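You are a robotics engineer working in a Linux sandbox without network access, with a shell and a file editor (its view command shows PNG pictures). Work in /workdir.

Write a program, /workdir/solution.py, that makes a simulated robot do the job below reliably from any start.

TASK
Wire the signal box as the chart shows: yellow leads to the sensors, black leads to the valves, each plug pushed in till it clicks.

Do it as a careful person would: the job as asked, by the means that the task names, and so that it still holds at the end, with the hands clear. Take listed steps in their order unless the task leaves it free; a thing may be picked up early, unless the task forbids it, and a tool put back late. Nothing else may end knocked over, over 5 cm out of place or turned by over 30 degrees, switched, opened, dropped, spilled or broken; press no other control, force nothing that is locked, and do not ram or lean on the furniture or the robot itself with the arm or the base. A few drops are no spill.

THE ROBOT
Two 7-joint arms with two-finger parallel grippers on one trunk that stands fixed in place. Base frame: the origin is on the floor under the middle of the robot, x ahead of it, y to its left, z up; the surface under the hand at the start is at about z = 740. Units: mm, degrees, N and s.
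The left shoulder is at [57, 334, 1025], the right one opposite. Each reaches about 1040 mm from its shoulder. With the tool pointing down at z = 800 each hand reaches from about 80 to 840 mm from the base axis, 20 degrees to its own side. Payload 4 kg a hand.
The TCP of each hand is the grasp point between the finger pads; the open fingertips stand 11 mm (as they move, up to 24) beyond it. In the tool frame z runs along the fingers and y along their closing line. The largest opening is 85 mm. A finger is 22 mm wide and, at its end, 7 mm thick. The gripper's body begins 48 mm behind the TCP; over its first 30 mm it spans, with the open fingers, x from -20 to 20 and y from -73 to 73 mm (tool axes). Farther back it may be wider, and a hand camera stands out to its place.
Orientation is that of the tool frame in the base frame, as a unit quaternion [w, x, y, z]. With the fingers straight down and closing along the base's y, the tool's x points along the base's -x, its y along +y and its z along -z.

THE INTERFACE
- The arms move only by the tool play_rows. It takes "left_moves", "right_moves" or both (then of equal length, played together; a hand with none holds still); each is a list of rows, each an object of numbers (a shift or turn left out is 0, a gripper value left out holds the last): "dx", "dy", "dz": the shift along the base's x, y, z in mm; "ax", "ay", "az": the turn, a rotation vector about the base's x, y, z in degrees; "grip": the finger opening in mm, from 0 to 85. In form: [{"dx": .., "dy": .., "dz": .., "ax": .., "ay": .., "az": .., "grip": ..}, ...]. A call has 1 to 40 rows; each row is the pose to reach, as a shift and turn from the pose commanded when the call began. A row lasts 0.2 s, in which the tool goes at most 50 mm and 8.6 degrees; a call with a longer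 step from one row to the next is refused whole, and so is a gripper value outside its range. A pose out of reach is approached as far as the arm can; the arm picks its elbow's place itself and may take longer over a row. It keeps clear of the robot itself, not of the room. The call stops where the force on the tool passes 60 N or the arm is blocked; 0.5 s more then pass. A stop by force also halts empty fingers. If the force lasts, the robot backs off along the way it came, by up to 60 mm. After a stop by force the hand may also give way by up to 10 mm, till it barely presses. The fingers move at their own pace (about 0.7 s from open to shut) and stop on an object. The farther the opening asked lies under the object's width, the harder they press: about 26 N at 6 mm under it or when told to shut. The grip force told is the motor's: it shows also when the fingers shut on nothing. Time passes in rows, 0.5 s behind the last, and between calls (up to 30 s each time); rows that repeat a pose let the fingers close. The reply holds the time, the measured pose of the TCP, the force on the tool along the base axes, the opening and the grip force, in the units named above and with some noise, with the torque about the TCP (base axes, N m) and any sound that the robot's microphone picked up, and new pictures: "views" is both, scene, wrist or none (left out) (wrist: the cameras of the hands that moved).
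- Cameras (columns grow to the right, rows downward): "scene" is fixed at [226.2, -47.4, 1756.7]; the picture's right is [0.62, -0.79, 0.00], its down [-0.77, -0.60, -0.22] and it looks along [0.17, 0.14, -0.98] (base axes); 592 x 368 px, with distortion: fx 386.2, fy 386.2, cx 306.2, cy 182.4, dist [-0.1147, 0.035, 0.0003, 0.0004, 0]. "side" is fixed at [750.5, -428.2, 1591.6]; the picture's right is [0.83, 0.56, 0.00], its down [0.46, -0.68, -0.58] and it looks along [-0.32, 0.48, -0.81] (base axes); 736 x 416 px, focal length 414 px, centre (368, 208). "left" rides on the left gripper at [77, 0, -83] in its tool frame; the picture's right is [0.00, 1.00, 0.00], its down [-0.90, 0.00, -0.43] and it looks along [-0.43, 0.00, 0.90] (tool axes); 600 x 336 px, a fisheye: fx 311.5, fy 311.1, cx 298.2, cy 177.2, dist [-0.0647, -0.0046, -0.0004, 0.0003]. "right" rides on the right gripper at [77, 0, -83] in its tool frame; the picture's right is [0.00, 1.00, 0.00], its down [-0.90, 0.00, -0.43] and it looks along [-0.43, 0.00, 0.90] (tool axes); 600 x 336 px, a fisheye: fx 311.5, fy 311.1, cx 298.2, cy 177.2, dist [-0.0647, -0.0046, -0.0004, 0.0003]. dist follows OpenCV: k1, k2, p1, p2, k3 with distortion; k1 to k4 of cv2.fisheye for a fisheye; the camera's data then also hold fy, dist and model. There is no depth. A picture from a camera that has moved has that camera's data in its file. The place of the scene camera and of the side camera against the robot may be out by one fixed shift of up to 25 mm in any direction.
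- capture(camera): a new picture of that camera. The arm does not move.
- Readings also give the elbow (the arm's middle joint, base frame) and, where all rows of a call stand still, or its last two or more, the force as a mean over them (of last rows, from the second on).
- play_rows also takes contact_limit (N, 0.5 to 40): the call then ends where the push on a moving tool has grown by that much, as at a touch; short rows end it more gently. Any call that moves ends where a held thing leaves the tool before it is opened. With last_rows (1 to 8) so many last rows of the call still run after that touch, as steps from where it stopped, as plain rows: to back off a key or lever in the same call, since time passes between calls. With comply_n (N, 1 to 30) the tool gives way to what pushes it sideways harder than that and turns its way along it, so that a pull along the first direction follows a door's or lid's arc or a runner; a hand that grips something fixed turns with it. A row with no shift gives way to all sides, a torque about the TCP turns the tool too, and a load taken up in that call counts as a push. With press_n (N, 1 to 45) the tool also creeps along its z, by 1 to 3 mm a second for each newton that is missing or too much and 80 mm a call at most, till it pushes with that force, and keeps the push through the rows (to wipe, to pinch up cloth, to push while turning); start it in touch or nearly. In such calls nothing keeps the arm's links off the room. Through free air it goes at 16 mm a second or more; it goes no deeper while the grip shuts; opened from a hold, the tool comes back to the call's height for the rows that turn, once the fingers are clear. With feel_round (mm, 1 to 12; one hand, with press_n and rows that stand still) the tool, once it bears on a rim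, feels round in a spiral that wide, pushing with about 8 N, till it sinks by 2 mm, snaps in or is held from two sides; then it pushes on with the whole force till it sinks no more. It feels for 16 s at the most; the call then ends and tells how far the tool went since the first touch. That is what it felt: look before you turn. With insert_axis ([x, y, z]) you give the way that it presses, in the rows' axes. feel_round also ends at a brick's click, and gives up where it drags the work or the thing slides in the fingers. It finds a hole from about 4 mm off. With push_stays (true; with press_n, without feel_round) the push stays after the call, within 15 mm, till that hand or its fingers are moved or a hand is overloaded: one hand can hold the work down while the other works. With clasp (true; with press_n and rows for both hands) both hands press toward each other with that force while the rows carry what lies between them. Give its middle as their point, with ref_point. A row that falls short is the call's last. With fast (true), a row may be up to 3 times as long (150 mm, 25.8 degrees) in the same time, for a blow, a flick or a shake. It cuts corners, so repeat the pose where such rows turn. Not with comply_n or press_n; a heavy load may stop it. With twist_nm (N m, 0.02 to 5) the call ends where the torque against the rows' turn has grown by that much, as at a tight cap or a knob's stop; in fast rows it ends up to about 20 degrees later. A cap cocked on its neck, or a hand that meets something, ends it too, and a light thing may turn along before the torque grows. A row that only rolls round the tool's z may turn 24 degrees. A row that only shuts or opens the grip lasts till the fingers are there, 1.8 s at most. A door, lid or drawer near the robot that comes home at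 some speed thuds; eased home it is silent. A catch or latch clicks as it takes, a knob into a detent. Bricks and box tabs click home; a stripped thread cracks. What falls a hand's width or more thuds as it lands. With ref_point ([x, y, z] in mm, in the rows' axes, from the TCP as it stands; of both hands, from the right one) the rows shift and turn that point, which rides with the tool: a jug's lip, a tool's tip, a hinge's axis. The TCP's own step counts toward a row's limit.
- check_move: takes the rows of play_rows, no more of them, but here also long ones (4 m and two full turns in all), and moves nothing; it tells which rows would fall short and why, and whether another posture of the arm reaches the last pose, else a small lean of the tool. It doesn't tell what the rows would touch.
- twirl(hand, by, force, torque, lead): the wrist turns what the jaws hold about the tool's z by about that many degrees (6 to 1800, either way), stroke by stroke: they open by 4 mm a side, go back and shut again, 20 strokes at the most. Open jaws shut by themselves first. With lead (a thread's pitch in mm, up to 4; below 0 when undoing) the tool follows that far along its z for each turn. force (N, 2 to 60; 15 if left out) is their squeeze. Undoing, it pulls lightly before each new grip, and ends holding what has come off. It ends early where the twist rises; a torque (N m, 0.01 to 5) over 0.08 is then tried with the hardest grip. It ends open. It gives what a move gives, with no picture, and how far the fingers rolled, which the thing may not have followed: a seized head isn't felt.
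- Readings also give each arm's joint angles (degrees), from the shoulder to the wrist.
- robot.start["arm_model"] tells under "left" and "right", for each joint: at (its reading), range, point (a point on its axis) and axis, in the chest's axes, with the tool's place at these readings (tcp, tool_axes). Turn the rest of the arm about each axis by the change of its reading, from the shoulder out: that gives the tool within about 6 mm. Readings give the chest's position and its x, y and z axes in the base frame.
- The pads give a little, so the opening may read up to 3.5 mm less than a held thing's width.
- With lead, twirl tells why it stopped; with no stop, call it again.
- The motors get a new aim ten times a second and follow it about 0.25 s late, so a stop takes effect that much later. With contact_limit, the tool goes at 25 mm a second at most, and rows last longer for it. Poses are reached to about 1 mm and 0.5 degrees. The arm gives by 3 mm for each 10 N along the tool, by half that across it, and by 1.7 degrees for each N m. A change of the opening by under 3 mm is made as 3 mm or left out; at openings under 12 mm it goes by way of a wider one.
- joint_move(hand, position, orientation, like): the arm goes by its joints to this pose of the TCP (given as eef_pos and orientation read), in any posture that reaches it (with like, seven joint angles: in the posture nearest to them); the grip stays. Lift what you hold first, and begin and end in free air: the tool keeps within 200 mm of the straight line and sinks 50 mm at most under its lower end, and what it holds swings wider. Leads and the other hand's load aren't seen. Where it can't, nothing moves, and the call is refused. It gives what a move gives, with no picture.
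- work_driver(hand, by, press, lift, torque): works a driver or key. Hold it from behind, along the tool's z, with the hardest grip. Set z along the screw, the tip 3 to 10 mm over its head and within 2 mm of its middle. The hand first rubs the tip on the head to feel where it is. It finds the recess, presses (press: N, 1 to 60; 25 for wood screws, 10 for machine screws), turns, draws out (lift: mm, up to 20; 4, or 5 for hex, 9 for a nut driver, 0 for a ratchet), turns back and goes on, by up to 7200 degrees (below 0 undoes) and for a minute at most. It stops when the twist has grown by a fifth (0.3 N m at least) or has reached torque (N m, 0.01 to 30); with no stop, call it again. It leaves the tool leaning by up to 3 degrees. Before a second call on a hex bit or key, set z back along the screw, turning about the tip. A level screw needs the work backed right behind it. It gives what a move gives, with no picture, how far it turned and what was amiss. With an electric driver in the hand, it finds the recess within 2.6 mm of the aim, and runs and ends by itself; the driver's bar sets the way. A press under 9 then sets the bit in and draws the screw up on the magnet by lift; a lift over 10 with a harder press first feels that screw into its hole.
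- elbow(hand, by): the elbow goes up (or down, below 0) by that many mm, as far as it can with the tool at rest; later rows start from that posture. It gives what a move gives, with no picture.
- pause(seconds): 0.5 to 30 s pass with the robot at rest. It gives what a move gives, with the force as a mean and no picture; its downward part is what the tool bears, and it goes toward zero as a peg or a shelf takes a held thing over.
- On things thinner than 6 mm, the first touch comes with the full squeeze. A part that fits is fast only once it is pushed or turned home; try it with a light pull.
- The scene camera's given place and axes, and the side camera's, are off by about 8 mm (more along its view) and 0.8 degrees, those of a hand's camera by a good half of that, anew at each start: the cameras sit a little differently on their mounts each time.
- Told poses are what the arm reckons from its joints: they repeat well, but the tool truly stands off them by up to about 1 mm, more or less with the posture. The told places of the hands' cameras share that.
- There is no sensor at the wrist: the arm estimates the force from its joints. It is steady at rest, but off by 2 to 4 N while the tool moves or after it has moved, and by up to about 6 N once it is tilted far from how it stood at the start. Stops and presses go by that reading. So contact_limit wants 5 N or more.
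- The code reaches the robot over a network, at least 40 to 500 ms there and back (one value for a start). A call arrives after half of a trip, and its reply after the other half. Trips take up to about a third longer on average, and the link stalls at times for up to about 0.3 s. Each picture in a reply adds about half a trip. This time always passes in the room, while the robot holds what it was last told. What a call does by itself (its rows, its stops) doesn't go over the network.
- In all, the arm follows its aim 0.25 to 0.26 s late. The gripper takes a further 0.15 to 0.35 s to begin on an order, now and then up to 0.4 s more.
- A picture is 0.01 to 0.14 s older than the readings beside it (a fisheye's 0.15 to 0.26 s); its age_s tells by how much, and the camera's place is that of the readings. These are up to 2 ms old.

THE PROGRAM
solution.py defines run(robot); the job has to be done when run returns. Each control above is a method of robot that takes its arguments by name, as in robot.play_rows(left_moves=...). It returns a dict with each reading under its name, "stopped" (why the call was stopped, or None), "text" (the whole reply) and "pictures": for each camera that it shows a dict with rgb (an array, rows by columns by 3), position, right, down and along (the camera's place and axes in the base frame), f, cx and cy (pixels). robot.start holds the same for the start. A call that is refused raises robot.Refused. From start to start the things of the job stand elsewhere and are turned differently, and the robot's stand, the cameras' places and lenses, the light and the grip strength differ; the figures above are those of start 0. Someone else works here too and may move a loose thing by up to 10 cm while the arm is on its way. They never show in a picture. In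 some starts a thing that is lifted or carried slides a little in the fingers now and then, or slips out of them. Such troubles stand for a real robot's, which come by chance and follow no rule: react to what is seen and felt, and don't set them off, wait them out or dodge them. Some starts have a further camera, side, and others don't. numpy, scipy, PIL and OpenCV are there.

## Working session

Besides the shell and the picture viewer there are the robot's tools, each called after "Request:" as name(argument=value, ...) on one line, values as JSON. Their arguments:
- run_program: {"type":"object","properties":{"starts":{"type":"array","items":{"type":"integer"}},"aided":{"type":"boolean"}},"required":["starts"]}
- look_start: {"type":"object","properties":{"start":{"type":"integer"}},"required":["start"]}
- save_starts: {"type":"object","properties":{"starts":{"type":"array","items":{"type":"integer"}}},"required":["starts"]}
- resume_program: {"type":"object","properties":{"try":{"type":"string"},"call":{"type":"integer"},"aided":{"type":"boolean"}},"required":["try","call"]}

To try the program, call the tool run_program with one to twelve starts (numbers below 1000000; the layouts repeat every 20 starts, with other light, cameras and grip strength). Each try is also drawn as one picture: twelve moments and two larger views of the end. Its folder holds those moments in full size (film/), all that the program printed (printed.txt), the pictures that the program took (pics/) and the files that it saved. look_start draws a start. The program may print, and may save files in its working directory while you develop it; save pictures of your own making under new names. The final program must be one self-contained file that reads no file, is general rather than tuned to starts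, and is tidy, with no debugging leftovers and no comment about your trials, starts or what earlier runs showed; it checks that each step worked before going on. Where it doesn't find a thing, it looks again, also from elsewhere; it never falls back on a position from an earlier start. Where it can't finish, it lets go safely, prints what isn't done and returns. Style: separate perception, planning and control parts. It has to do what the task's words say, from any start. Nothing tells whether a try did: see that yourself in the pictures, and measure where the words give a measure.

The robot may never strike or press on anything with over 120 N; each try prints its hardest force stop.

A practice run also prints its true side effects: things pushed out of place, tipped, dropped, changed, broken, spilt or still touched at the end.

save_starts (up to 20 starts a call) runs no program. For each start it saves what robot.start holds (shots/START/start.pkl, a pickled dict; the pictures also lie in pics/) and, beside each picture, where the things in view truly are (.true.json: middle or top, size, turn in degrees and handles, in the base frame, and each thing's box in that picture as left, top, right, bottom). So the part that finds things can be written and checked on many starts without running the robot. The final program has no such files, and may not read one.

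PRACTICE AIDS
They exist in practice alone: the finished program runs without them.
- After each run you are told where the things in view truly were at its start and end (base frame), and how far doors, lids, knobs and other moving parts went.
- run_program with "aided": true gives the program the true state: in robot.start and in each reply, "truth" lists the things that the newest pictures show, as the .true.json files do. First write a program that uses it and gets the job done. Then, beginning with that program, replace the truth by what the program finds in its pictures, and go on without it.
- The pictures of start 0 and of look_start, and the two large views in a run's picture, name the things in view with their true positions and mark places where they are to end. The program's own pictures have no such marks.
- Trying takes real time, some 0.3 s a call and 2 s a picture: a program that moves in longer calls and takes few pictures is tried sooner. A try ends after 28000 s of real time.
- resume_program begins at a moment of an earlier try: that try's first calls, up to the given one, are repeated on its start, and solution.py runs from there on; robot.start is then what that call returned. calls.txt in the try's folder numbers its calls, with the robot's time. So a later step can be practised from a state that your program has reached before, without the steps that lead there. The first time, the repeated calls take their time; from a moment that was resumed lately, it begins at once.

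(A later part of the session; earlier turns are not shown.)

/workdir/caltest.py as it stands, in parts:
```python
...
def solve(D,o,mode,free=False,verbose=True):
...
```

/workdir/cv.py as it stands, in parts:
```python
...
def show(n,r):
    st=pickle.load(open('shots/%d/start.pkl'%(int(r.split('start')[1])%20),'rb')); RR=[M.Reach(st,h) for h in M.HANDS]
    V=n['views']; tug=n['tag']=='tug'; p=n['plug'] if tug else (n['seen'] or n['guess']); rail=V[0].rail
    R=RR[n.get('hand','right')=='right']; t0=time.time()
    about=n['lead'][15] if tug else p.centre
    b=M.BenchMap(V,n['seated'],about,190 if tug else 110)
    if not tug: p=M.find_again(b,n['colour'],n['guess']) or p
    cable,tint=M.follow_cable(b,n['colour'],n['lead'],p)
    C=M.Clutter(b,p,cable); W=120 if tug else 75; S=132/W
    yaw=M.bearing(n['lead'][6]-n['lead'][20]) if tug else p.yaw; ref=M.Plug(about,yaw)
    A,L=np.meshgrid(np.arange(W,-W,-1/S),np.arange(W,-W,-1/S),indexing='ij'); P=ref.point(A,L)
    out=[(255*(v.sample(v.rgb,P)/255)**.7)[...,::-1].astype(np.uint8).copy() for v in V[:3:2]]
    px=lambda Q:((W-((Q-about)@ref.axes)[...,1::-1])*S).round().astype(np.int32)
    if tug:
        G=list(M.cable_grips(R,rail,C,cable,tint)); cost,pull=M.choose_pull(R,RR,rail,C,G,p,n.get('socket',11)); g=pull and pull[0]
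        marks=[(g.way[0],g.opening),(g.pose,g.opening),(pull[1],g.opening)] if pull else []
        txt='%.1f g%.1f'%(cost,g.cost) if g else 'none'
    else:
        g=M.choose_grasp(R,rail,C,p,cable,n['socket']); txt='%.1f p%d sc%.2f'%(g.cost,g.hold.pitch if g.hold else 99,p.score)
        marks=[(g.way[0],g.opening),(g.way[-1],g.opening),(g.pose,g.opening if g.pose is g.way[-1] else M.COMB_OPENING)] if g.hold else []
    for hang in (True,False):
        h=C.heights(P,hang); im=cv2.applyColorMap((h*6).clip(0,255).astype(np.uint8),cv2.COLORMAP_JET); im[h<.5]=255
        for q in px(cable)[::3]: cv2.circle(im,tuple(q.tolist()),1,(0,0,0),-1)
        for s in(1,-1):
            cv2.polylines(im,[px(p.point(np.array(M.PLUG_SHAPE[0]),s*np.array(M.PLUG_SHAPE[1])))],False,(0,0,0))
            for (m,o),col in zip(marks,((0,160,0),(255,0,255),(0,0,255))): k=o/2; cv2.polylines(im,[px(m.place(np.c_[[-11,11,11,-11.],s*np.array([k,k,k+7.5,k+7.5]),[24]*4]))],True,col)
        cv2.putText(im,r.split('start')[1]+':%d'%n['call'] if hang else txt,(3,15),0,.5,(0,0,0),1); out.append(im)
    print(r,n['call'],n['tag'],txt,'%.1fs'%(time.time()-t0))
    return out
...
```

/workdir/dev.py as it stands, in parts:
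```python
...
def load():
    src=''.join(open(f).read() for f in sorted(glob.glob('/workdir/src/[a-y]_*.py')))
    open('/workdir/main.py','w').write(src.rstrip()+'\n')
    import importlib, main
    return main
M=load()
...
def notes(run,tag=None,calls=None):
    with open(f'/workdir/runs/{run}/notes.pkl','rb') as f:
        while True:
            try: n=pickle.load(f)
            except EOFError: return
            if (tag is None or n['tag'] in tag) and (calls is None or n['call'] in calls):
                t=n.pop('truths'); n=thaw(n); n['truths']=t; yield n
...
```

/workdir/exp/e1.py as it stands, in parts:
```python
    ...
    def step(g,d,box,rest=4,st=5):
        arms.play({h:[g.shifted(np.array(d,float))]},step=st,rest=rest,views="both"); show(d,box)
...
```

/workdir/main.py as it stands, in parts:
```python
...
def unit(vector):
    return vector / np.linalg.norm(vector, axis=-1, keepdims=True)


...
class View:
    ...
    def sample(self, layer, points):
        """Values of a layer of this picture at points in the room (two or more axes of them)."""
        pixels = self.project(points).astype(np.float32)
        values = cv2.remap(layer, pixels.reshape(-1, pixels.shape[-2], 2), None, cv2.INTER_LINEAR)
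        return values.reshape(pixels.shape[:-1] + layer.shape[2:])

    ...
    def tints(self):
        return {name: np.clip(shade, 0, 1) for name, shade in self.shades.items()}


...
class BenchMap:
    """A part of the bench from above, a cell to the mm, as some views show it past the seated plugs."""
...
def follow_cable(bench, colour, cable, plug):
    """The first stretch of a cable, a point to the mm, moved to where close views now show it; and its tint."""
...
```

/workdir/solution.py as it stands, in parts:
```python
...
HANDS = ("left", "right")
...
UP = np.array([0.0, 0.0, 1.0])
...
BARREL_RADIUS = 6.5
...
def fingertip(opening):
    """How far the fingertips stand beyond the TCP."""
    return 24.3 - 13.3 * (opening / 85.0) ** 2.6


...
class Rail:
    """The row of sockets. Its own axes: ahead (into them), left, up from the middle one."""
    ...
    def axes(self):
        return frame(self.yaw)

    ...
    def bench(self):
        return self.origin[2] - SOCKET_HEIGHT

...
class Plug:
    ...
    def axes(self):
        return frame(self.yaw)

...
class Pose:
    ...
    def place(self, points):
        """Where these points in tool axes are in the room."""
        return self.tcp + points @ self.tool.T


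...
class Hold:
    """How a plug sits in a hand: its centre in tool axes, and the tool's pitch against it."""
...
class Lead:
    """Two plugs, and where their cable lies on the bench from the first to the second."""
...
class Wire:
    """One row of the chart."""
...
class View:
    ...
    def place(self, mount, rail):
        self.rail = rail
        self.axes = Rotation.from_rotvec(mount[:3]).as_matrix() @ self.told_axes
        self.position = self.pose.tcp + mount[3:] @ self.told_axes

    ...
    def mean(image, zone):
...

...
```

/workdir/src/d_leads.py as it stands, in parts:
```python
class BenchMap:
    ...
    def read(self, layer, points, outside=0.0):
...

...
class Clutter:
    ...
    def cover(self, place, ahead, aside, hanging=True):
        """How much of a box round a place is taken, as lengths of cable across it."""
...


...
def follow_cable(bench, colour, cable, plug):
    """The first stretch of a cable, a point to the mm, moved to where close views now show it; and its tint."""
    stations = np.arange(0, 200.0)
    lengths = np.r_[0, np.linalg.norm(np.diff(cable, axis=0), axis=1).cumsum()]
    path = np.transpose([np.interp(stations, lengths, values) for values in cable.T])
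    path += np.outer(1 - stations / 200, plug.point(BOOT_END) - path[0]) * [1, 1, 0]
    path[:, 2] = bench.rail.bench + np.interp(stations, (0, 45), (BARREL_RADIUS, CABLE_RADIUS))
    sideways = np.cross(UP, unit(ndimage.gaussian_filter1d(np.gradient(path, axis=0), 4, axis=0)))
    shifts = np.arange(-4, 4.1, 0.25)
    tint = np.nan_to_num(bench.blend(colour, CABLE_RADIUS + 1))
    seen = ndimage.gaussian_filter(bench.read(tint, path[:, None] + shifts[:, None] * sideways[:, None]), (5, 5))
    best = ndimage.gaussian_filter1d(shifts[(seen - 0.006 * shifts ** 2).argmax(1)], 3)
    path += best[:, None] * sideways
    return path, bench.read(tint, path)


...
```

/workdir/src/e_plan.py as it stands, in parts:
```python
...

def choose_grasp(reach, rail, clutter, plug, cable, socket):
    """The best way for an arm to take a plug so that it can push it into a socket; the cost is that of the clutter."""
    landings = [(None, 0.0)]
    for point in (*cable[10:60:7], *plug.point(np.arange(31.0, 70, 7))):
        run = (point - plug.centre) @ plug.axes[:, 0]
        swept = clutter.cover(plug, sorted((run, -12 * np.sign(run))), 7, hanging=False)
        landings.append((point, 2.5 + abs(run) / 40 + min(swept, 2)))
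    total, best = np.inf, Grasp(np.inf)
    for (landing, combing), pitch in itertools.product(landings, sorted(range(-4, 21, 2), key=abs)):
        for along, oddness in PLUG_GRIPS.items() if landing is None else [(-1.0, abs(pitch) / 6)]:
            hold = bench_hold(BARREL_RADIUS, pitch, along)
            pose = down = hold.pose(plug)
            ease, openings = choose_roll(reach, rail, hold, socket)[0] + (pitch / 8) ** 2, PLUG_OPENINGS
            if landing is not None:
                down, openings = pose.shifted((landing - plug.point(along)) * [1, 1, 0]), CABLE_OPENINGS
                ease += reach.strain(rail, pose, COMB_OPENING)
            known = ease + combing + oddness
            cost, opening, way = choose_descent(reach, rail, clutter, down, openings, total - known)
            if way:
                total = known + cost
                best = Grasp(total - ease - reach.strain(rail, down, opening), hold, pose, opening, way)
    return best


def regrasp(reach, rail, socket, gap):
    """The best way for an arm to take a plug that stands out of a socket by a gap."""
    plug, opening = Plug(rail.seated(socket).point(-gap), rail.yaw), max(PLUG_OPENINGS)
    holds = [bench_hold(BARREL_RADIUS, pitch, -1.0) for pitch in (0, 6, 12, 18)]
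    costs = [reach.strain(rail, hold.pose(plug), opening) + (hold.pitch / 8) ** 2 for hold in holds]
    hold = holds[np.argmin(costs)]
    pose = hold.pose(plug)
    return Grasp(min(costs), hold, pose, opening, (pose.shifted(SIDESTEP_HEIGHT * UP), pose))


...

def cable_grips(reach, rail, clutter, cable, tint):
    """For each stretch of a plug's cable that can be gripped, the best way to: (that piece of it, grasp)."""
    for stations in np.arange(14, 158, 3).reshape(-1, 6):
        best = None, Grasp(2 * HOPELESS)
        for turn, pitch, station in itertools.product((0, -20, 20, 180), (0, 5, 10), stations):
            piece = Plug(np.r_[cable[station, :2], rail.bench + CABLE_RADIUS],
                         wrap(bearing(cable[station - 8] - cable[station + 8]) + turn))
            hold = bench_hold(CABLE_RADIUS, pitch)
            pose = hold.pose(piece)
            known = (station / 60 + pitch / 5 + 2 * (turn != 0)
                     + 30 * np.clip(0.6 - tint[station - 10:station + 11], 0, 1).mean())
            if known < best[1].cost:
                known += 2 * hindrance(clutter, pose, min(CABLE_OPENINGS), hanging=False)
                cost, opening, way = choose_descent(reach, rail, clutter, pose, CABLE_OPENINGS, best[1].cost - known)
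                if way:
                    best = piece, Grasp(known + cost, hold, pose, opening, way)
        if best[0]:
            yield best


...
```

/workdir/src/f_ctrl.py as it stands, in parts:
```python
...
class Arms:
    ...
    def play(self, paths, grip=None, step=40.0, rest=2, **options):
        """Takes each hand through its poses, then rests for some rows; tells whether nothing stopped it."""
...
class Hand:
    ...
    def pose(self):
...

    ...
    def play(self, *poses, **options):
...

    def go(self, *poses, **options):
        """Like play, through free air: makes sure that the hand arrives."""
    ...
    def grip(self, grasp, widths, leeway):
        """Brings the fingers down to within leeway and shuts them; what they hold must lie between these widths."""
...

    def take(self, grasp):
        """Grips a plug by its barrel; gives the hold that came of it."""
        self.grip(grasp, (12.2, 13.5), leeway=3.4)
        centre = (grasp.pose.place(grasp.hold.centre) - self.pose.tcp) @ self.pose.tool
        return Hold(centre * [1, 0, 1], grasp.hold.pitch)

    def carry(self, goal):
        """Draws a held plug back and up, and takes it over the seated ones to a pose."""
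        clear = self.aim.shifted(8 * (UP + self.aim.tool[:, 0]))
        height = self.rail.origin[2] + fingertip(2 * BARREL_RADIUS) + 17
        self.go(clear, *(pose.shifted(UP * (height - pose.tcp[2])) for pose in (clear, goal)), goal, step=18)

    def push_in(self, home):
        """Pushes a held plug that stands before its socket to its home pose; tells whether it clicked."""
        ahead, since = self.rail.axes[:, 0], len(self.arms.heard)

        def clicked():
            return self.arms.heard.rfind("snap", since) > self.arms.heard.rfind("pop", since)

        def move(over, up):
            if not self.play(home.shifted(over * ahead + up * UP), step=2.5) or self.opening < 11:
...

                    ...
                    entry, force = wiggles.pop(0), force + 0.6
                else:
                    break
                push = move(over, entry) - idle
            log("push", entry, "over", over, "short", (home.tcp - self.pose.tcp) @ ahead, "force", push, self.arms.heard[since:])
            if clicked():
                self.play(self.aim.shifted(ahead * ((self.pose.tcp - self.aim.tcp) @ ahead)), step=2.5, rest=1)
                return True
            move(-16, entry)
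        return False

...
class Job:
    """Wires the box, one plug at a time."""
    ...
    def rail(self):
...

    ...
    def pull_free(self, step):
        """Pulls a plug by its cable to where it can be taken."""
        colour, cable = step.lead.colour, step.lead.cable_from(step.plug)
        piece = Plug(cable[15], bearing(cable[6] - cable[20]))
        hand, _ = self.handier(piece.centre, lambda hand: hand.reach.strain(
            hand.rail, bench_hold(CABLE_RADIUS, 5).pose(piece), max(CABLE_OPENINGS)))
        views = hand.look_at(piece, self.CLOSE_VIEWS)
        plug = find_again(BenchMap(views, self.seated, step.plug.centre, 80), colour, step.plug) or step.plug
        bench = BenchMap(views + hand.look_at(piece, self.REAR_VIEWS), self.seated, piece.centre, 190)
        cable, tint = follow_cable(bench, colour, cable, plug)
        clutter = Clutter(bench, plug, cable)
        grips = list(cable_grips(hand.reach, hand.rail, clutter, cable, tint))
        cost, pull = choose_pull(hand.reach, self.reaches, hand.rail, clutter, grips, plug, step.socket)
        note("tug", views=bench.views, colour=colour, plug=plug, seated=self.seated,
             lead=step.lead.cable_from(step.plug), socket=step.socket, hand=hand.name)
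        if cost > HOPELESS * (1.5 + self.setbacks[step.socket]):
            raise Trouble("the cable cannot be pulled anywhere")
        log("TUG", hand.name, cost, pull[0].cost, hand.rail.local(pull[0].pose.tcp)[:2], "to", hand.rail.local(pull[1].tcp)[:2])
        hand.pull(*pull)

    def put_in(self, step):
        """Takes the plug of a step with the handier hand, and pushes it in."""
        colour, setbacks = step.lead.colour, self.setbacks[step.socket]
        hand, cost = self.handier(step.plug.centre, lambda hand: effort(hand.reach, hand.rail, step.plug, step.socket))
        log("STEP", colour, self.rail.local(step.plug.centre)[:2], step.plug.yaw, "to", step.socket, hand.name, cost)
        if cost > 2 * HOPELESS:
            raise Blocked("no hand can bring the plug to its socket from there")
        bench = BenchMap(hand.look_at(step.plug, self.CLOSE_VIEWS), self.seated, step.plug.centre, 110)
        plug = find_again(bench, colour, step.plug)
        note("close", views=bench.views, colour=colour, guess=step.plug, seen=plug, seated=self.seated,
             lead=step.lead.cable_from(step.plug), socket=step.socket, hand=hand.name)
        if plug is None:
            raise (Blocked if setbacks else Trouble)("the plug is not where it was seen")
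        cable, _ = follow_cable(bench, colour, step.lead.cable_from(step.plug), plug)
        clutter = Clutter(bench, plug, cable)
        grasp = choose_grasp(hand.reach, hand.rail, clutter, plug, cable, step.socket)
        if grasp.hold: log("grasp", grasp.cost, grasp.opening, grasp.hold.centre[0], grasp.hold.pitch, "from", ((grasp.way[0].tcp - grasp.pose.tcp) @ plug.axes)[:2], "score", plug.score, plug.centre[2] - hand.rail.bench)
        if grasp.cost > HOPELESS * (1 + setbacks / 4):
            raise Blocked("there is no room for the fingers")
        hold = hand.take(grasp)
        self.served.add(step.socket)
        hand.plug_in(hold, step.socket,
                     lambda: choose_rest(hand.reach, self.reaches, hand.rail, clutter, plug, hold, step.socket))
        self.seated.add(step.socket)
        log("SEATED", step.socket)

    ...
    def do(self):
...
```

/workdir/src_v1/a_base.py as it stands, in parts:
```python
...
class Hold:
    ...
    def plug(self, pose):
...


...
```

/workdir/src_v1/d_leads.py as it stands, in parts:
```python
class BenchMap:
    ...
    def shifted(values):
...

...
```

View /workdir/tmp/a.png

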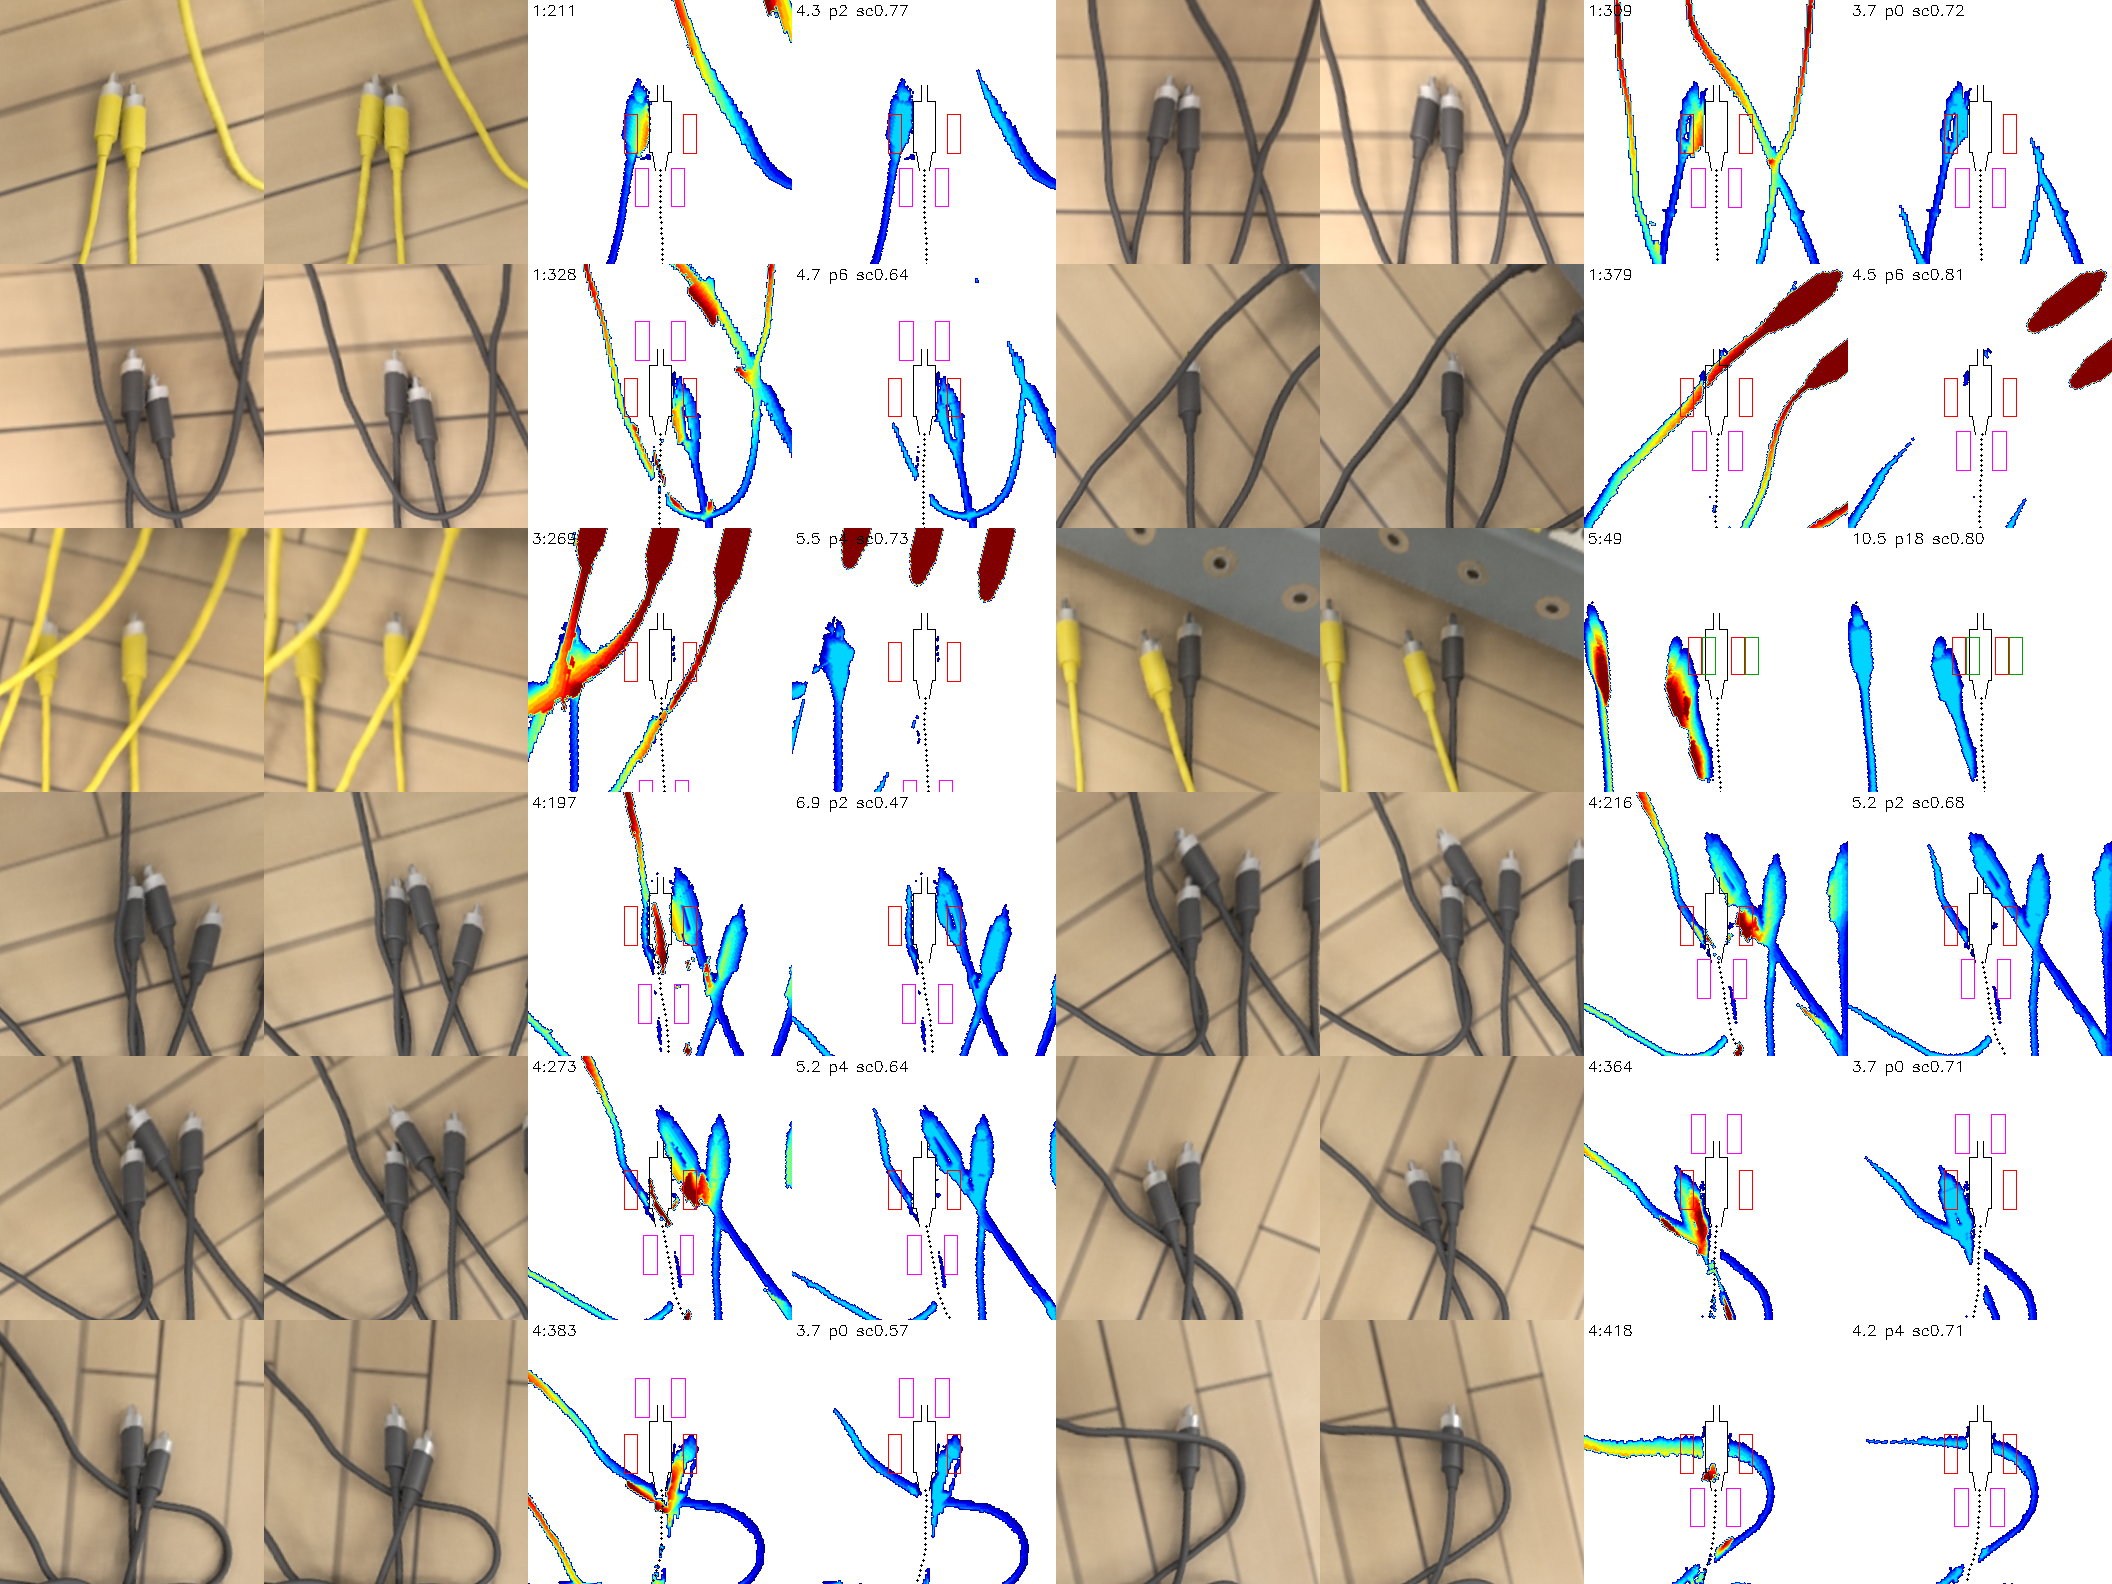

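```bash
cd /workdir && cat > t13.py <<'E'
from dev import *
M.log=lambda *a:None
for a in sys.argv[1:]:
    r,cs=a.split(':'); cs=[int(c) for c in cs.split(',')]
    for n in notes(r,['close'],cs):
        b=M.BenchMap(n['views'],n['seated'],n['guess'].centre,110); p=n['seen']
        cable,t=M.follow_cable(b,n['colour'],n['lead'],p)
        side=np.cross(M.UP,M.unit(M.ndimage.gaussian_filter1d(np.gradient(cable,axis=0),4,axis=0)))
        sh=np.arange(-6,6.1,.5); out=[]
        for v in n['views']:
            P=cable[:,None]+sh[:,None]*side[:,None]
            w=np.clip(v.sample(v.tints[n['colour']],P)/.7,0,1).sum(1)*.5; ok=v.sample(v.clear,P).min(1)>.5
            out.append(np.where(ok,w,np.nan))
        w=np.nanmin(out,0); w2=np.nanmean(out,0)
        print(r[4:],n['call'],n['colour'][0],'min',' '.join('%4.1f'%x for x in w[4:70:6]),'| mean',' '.join('%4.1f'%x for x in w2[4:70:6]))
E
python t13.py 013_start4:29,50,70,90,197,216,273,364,383,418 013_start1:29,109,211,309,328 013_start5:29,49,171 013_start3:27,63,269 2>/dev/null
```

```text
start4 29 b min  4.7  4.8  4.5  4.6  4.6  4.8  5.7  5.1  4.2  4.4  4.5 | mean  5.0  4.9  4.8  4.9  5.0  5.3  5.8  5.9  4.5  4.6  4.9
start4 50 b min  5.1  6.5  4.6  4.6  4.5  4.5  4.7  4.6  4.5  4.4  4.4 | mean  5.9  6.8  5.1  4.8  4.9  5.1  5.0  5.1  4.9  4.7  4.6
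start4 70 y min  5.0  5.0  5.1  5.2  5.2  5.2  5.1  4.9  4.9  5.0  4.9 | mean  5.3  5.2  5.2  5.4  5.4  5.3  5.2  5.1  5.1  5.1  5.0
start4 90 y min  5.2  5.2  5.3  5.2  5.1  5.2  5.1  5.1  4.9  5.1  5.1 | mean  5.4  5.5  5.5  5.3  5.2  5.3  5.2  5.2  5.2  5.2  5.2
start4 197 b min  8.4  6.5  8.4  5.7  7.5  9.0  9.6  9.2  7.9  5.6  8.7 | mean  9.0  7.1 10.1  6.3  8.0  9.4 10.0  9.6  8.5  6.8  9.4
start4 216 b min  5.0  6.3  7.8  9.0  8.9  8.4  6.0  4.9  4.2  4.4  4.7 | mean  5.9  6.9  8.3  9.2  9.2  8.9  7.6  7.0  4.4  4.5  4.7
start4 273 b min  5.0  6.2  7.9  9.0  9.0  8.0  6.6  5.2  4.3  4.3  4.4 | mean  5.9  6.8  8.2  9.2  9.3  8.8  7.8  7.6  4.5  4.4  4.7
start4 364 b min  6.4  9.0 12.5  7.6  5.8  7.2  7.0  4.8  4.4  4.6  4.6 | mean  7.7  9.5 12.5  8.9  6.6  8.1  7.5  5.0  4.5  4.7  4.7
start4 383 b min  9.7  8.6  8.3  6.1  6.5  6.1  7.1  7.6  7.4  7.0  7.0 | mean 10.7  9.3  8.5  8.0  7.6  7.4  8.1  8.5  8.6 10.1  9.4
start4 418 b min  4.4  4.4  4.3  4.5  4.7  8.8  7.5  5.9  6.2  7.6  6.8 | mean  4.8  4.6  4.5  4.7  5.1  9.4  8.1  8.7  7.0  8.3  7.8
start1 29 y min  5.3  5.5  5.3  5.2  5.2  5.0  5.2  5.2  5.0  5.0  5.2 | mean  5.5  5.7  5.4  5.3  5.3  5.3  5.2  5.2  5.2  5.1  5.3
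start1 109 b min  4.3  4.4  5.1  6.9  3.7  8.1  6.8  6.5  4.1  4.3  4.1 | mean  4.7  4.7  5.8  7.6  4.8  8.7  7.7  6.8  4.4  4.3  4.3
start1 211 y min  5.1  5.1  5.1  5.1  5.0  5.0  5.0  5.0  4.8  4.7  4.7 | mean  5.4  5.3  5.3  5.3  5.2  5.3  5.2  5.1  5.0  5.0  4.9
start1 309 b min  4.2  4.2  4.4  5.4  4.5  4.3  4.3  4.3  4.1  4.1  4.3 | mean  4.6  4.7  4.6  6.4  4.6  4.5  4.4  4.3  4.3  4.3  4.4
start1 328 b min  4.5  4.6  5.7  6.2  7.1  7.5  4.6  4.2  4.4  4.1  4.3 | mean  5.5  6.2  6.8  7.6  8.0  8.0  7.1  4.5  4.4  4.3  4.4
start5 29 b min  4.4  4.7  4.3  4.3  4.2  4.2  4.0  4.2  4.1  5.8  4.0 | mean  4.8  4.8  4.5  4.6  4.6  4.6  4.5  4.4  4.4  6.3  4.3
start5 49 b min  4.4  4.6  4.9  5.7  5.0  4.2  1.4  0.7  0.1  0.1  0.2 | mean  4.9  5.1  5.2  5.9  5.1  4.7  1.9  0.8  0.2  0.3  0.5
start5 171 y min  7.6  6.7  7.0  6.9  6.9  6.6  6.3  5.8  4.3  0.0  5.1 | mean  7.7  6.8  7.1  6.9  7.0  6.8  6.4  5.8  4.4  0.0  5.3
start3 27 b min  4.8  4.5  4.3  4.4  4.0  6.8  4.1  4.1  4.0  4.0  4.1 | mean  5.1  4.8  4.8  4.7  4.6  7.6  4.6  4.4  4.3  4.3  4.4
start3 63 y min  5.4  5.3  5.1  5.0  5.1  5.1  5.4  4.8  4.7  4.9  5.0 | mean  5.6  5.7  5.5  5.3  5.4  5.3  5.6  5.2  5.1  5.1  5.1
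start3 269 y min  7.0  5.1  5.8  5.2  5.2  5.0  4.8  4.7  4.8  4.6  5.2 | mean  7.4  7.4  7.7  6.7  5.9  5.2  5.1  5.0  5.0  4.9  5.5
```

```bash
cd /workdir && python - <<'E'
def sub(f,a,b):
    s=open(f).read(); assert s.count(a)==1,(f,a,s.count(a)); open(f,'w').write(s.replace(a,b))
def between(f,a,b,new):
    s=open(f).read(); i=s.index(a); j=s.index(b,i); open(f,'w').write(s[:i]+new+s[j:])
d='src/d_leads.py'; c='src/f_ctrl.py'; e='src/e_plan.py'
sub(d,'''    """The first stretch of a cable, a point to the mm, moved to where close views now show it; and its tint."""
''','''    """The first stretch of a cable, a point to the mm, moved to where close views now show it.

    Also gives for each point a doubt (0 to 1) whether the cable is there, and without another one beside it.
    """
''')
sub(d,'''    return path, bench.read(tint, path)
''','''    across, widths = path[:, None] + np.arange(-5.5, 6)[:, None] * sideways[:, None], np.full(len(path), np.inf)
    for view in bench.views:
        width = np.minimum(view.sample(view.tints[colour], across) / 0.7, 1).sum(1)
        widths = np.minimum(widths, np.where(view.sample(view.clear, across).min(1) > 0.5, width, np.inf))
    return path, np.interp(widths, (1.3, 3.3, 6, 8.5), (1, 0, 0, 1))
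''')
between(e,'def choose_grasp','    total, best = np.inf','''def choose_grasp(reach, rail, clutter, plug, cable, doubts, socket):
    """The best way for an arm to take a plug so that it can push it into a socket; the cost is that of the clutter."""
    astride = [(cable[at], 8 * doubts[max(at - 11, 4):at + 12].mean()) for at in range(10, 60, 7)]
    landings = [(None, 0.0)]
    for point, doubt in astride + [(plug.point(ahead), 0.0) for ahead in range(31, 70, 7)]:
        run = (point - plug.centre) @ plug.axes[:, 0]
        swept = clutter.cover(plug, sorted((run, -12 * np.sign(run))), 7, hanging=False)
        landings.append((point, 2.5 + abs(run) / 40 + min(swept, 2) + doubt))
''')
sub(e,'def cable_grips(reach, rail, clutter, cable, tint)','def cable_grips(reach, rail, clutter, cable, doubts)')
sub(e,'''            known = (station / 60 + pitch / 5 + 2 * (turn != 0)
                     + 30 * np.clip(0.6 - tint[station - 10:station + 11], 0, 1).mean())
''','''            known = station / 60 + pitch / 5 + 2 * (turn != 0) + 18 * doubts[station - 10:station + 11].mean()
''')
sub(c,'cable, tint = follow_cable','cable, doubts = follow_cable')
sub(c,'clutter, cable, tint))','clutter, cable, doubts))')
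sub(c,'cable, _ = follow_cable','cable, doubts = follow_cable')
sub(c,'clutter, plug, cable, step.socket)','clutter, plug, cable, doubts, step.socket)')
between(c,'    def take(self','    def push_in(','''    def take(self, grasp):
        """Grips a plug by its barrel and draws it out by the way the fingers came; gives the hold that came of it."""
        self.grip(grasp, (12.2, 13.5), leeway=3.4)
        centre = (grasp.pose.place(grasp.hold.centre) - self.pose.tcp) @ self.pose.tool
        self.play(*(self.aim.shifted(shift) for shift in way_out(self.rail, grasp)), step=8, rest=0)
        return Hold(centre * [1, 0, 1], grasp.hold.pitch)

    def carry(self, goal):
        """Takes a held plug over the seated ones to a pose."""
        height = self.rail.origin[2] + fingertip(2 * BARREL_RADIUS) + 17
        self.go(*(pose.shifted(UP * (height - pose.tcp[2])) for pose in (self.aim, goal)), goal, step=18)

''')
sub(c,'            move(-16, entry)','            move(-20, entry)')
sub(e,'def regrasp(','''def way_out(rail, grasp):
    """Shifts that draw a gripped plug back from under what the fingers have pushed aside, but not toward the rail."""
    back, ahead = unit(grasp.pose.tool[:, 0] * [1, 1, 0]), rail.axes[:, 0]
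    landing, over = (pose.tcp - grasp.pose.tcp for pose in (grasp.way[-1], grasp.way[0]))
    low = (10 + max(landing @ back, 0)) * back + 2 * UP
    return [shift - ahead * max(shift @ ahead, 0) for shift in (low, low + over - landing)]


def regrasp(''')
s=open('cv.py').read().replace("p,cable,n['socket']","p,cable,tint,n['socket']"); open('cv.py','w').write(s)
E
sh build.sh; python cv.py 013_start4:197,216,273,201,220,368,387,422 013_start5:53,175,243 013_start1:313
cat > mkres.py <<'E'
# mkres.py run call [extra.py] : solution.py that resumes the job at that call of an earlier try
from dev import *
import os,base64
run,call=sys.argv[1],int(sys.argv[2]); s=int(run.split('start')[1])
st=pickle.load(open('shots/%d/start.pkl'%(s%20),'rb'))
last=None
for n in notes(run,['survey']):
    if last is None or n['call']<=call+7: last=n
    else: break
S={}
for h,v in zip(M.HANDS,last['views'][:2]):
    S[h]=dict(origin=v.rail.origin.tolist(),yaw=float(v.rail.yaw),mount=[*Rot.from_matrix(v.axes@np.linalg.inv(v.told_axes)).as_rotvec().tolist(),*np.linalg.solve(v.told_axes.T,v.position-v.pose.tcp).tolist()],
              point=np.array(st['arm_model'][h]['point']).tolist())
seated=sorted(int(x) for x in last['seated']); print(last['call'],seated)
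leads=[(l.colour,[(p.centre.tolist(),float(p.yaw),p.socket) for p in l.plugs]) for l in last['leads']]
os.system('sh build.sh')
open('solution.py','a').write(f'''

def _resume(robot):
    S={S!r}
    start=robot.start; start["arm_model"]={{h:dict(point=S[h]["point"]) for h in HANDS}}
    start["pictures"]={{h:dict(right=[1,0,0],down=[0,1,0],along=[0,0,1],position=np.zeros(3)) for h in HANDS}}
    job=Job(robot)
    for h in job.hands: h.rail=Rail(np.array(S[h.name]["origin"]),S[h.name]["yaw"]); h.mount=np.array(S[h.name]["mount"])
    job.wires=[Wire("yellow" if a<8 else "black",(a,b)) for a,b in [(0, 5), (1, 7), (2, 4), (3, 6), (9, 11), (10, 12), (8, 13)]]
    job.seated=set({seated!r}); job.served=set(job.seated)
    job.leads=[Lead(c,tuple(Plug(np.array(p),y,socket=k) for p,y,k in P),None) for c,P in {leads!r}]
    job.prepare=lambda: None
    return job
def _run(robot): _resume(robot).do()
'''+(open(sys.argv[3]).read() if len(sys.argv)>3 else ''))
E
sed -n 186,200p runs/013_start4/calls.txt | cut -c1-150
```

```text
013_start4 197 close 8.1 p4 sc0.47 1.5s
013_start4 201 tug 10.0 g2.0 1.3s
013_start4 216 close 6.5 p2 sc0.68 1.3s
013_start4 220 tug 18.8 g10.0 1.4s
013_start4 273 close 6.3 p2 sc0.64 1.3s
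013_start4 368 tug 9.2 g2.3 1.3s
013_start4 387 tug 11.8 g2.7 1.5s
013_start4 422 tug 25.2 g4.2 1.0s
013_start5 53 tug none 1.1s
013_start5 175 tug 3.0 g2.5 1.0s
013_start5 243 tug none 1.2s
013_start1 313 tug 4.1 g1.8 1.2s
186 576.0 s play_rows
187 577.3 s play_rows
188 579.7 s play_rows
189 582.2 s play_rows
190 585.5 s play_rows
191 587.9 s play_rows
192 594.4 s play_rows
193 596.7 s play_rows
194 604.4 s play_rows
195 606.6 s play_rows
196 608.4 s play_rows
197 610.2 s play_rows
198 613.9 s play_rows
199 615.7 s play_rows
200 617.6 s play_rows
```

View /workdir/tmp/a.png

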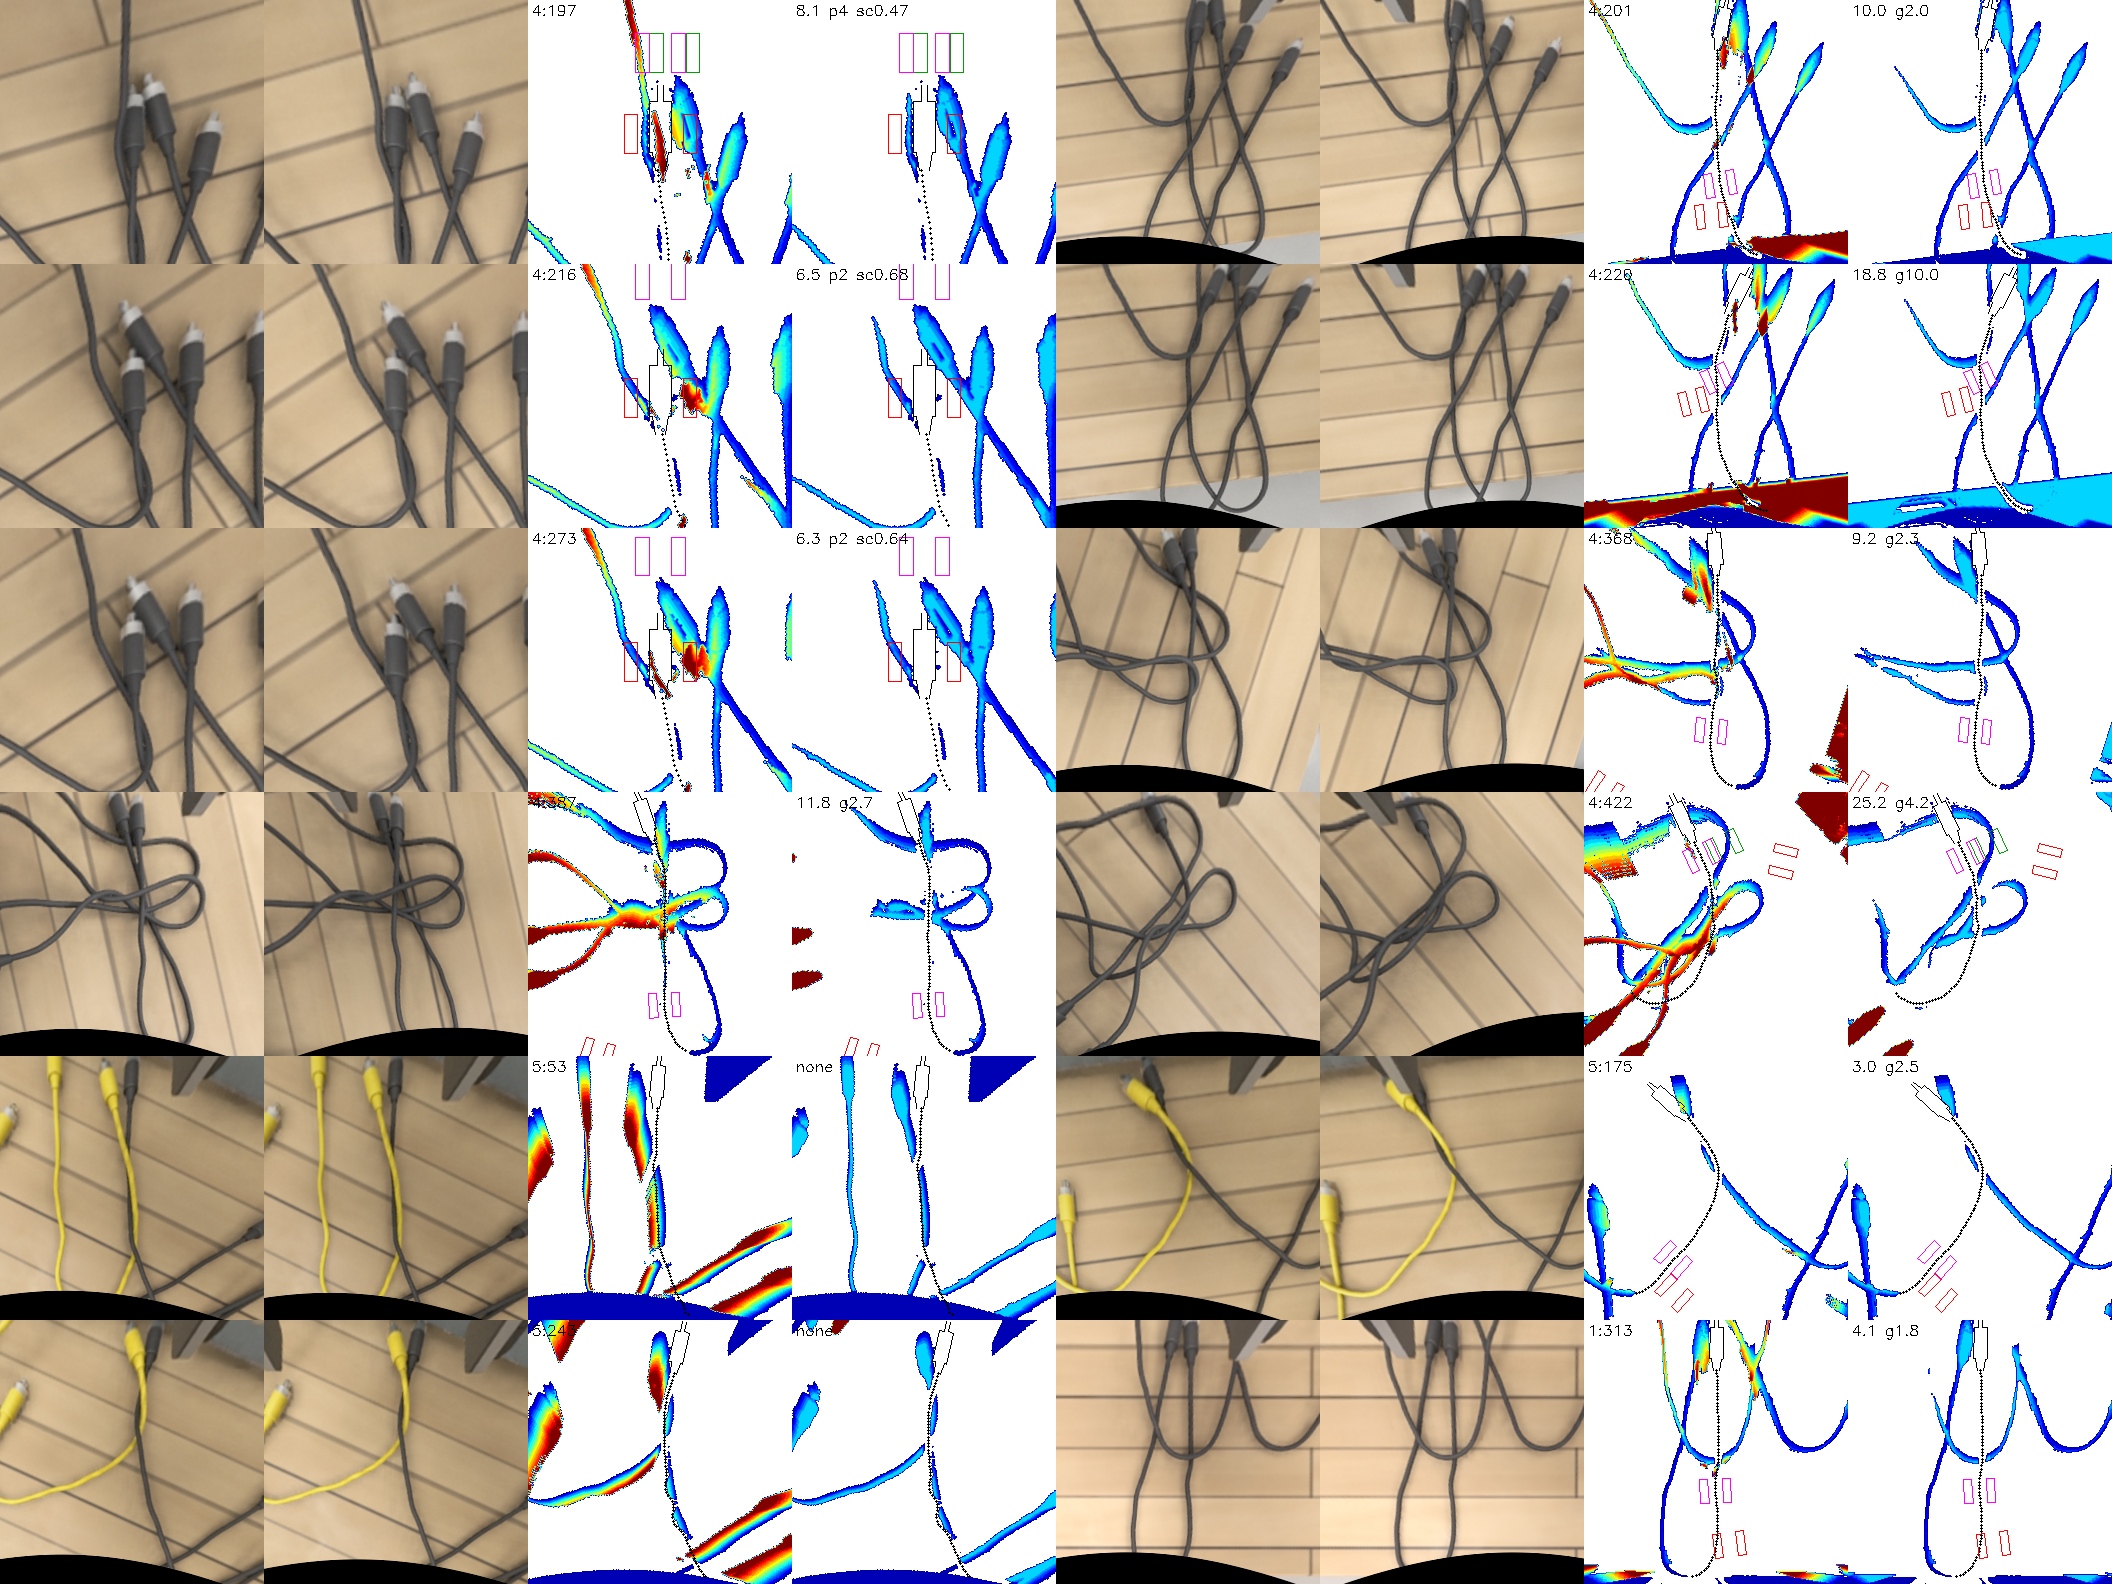

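```bash
cd /workdir && cat > exp/film.py <<'E'
_log=log
def _run(robot):
    job=_resume(robot); state=dict(comb=False)
    global log
    def log(*a):
        _log(*a)
        if a[0]=="STEP": state["hand"]=a[6]
        if a[0]=="grasp": state["comb"]=abs(a[6][0])>1 or abs(a[6][1])>1
        if a[0] in("down","combed","width") and state["comb"]: robot.capture(camera=state["hand"])
    job.do()
E
python mkres.py 013_start4 193 exp/film.py && python -c "import solution"
```

```text
193 [0, 1, 3, 5, 6, 7, 10, 12]
```

Request:
resume_program(try="013_start4", call=193, aided=true)

```text
start 4: the program ran to its end; ended at 1396 s after 289 calls; force stops 0; side effects: none; picture: runs/014_start4/film.png
truly, at the start (base frame, mm): yellow lead middle [539.0, 344.0, 743.0]; yellow plug middle [659.0, 303.0, 746.0], turned -120.0 degrees; yellow plug middle [633.0, 260.0, 746.0], turned -120.0 degrees; yellow lead middle [521.0, 91.0, 744.0]; yellow plug middle [611.0, 179.0, 746.0], turned -58.0 degrees; yellow plug middle [636.0, 141.0, 747.0], turned -59.0 degrees; yellow lead middle [561.0, 109.0, 746.0]; yellow plug middle [677.0, 101.0, 747.0], turned 97.0 degrees; yellow plug middle [675.0, 56.0, 746.0], turned 60.0 degrees; yellow lead middle [547.0, -77.0, 743.0]; yellow plug middle [658.0, -15.0, 746.0], turned -72.0 degrees; yellow plug middle [673.0, -63.0, 746.0], turned -72.0 degrees; black lead middle [551.0, -202.0, 744.0]; black plug middle [643.0, -106.0, 746.0], turned -54.0 degrees; black plug middle [661.0, -156.0, 746.0], turned -51.0 degrees; black lead middle [474.0, -305.0, 744.0]
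truly, at the end (base frame, mm): yellow lead middle [611.0, 145.0, 765.0]; yellow plug middle [717.0, 270.0, 782.0], turned -90.0 degrees; yellow plug middle [717.0, 20.0, 782.0], turned -91.0 degrees; yellow lead middle [598.0, 99.0, 761.0]; yellow plug middle [717.0, 170.0, 782.0], turned -90.0 degrees; yellow plug middle [717.0, 60.0, 782.0], turned -90.0 degrees; yellow lead middle [609.0, 51.0, 765.0]; yellow plug middle [716.0, 120.0, 782.0], turned 91.0 degrees; yellow plug middle [717.0, -20.0, 782.0], turned 89.0 degrees; yellow lead middle [619.0, 82.0, 767.0]; yellow plug middle [717.0, 220.0, 782.0], turned -91.0 degrees; yellow plug middle [717.0, -60.0, 782.0], turned -90.0 degrees; black lead middle [640.0, -181.0, 770.0]; black plug middle [716.0, -180.0, 782.0], turned -90.0 degrees; black plug middle [716.0, -309.0, 781.0], turned -93.0 degrees; black lead middle [649.0, -223.0, 771.0]
: _run(_Rec(robot))
         ~~~~^^^^^^^^^^^^^
  File "solution.py", line 1680, in _run
    job.do()
    ~~~~~~^^
  File "solution.py", line 1607, in do
    self.wire_up()
    ~~~~~~~~~~~~^^
  File "solution.py", line 1587, in wire_up
    hand.straighten()
    ~~~~~~~~~~~~~~~^^
  File "solution.py", line 1293, in straighten
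    log(self.read("joint angles"))
    ~~~^^^^^^^^^^^^^^^^^^^^^^^^^^^
  File "solution.py", line 1677, in log
    if a[0]=="STEP": state["hand"]=a[6]
       ^^^^^^^^^^^^
ValueError: The truth value of an array with more than one element is ambiguous. Use a.any() or a.all()

time 1395.9 snaps 6 blocked 6 pops 1 troubles 6
```

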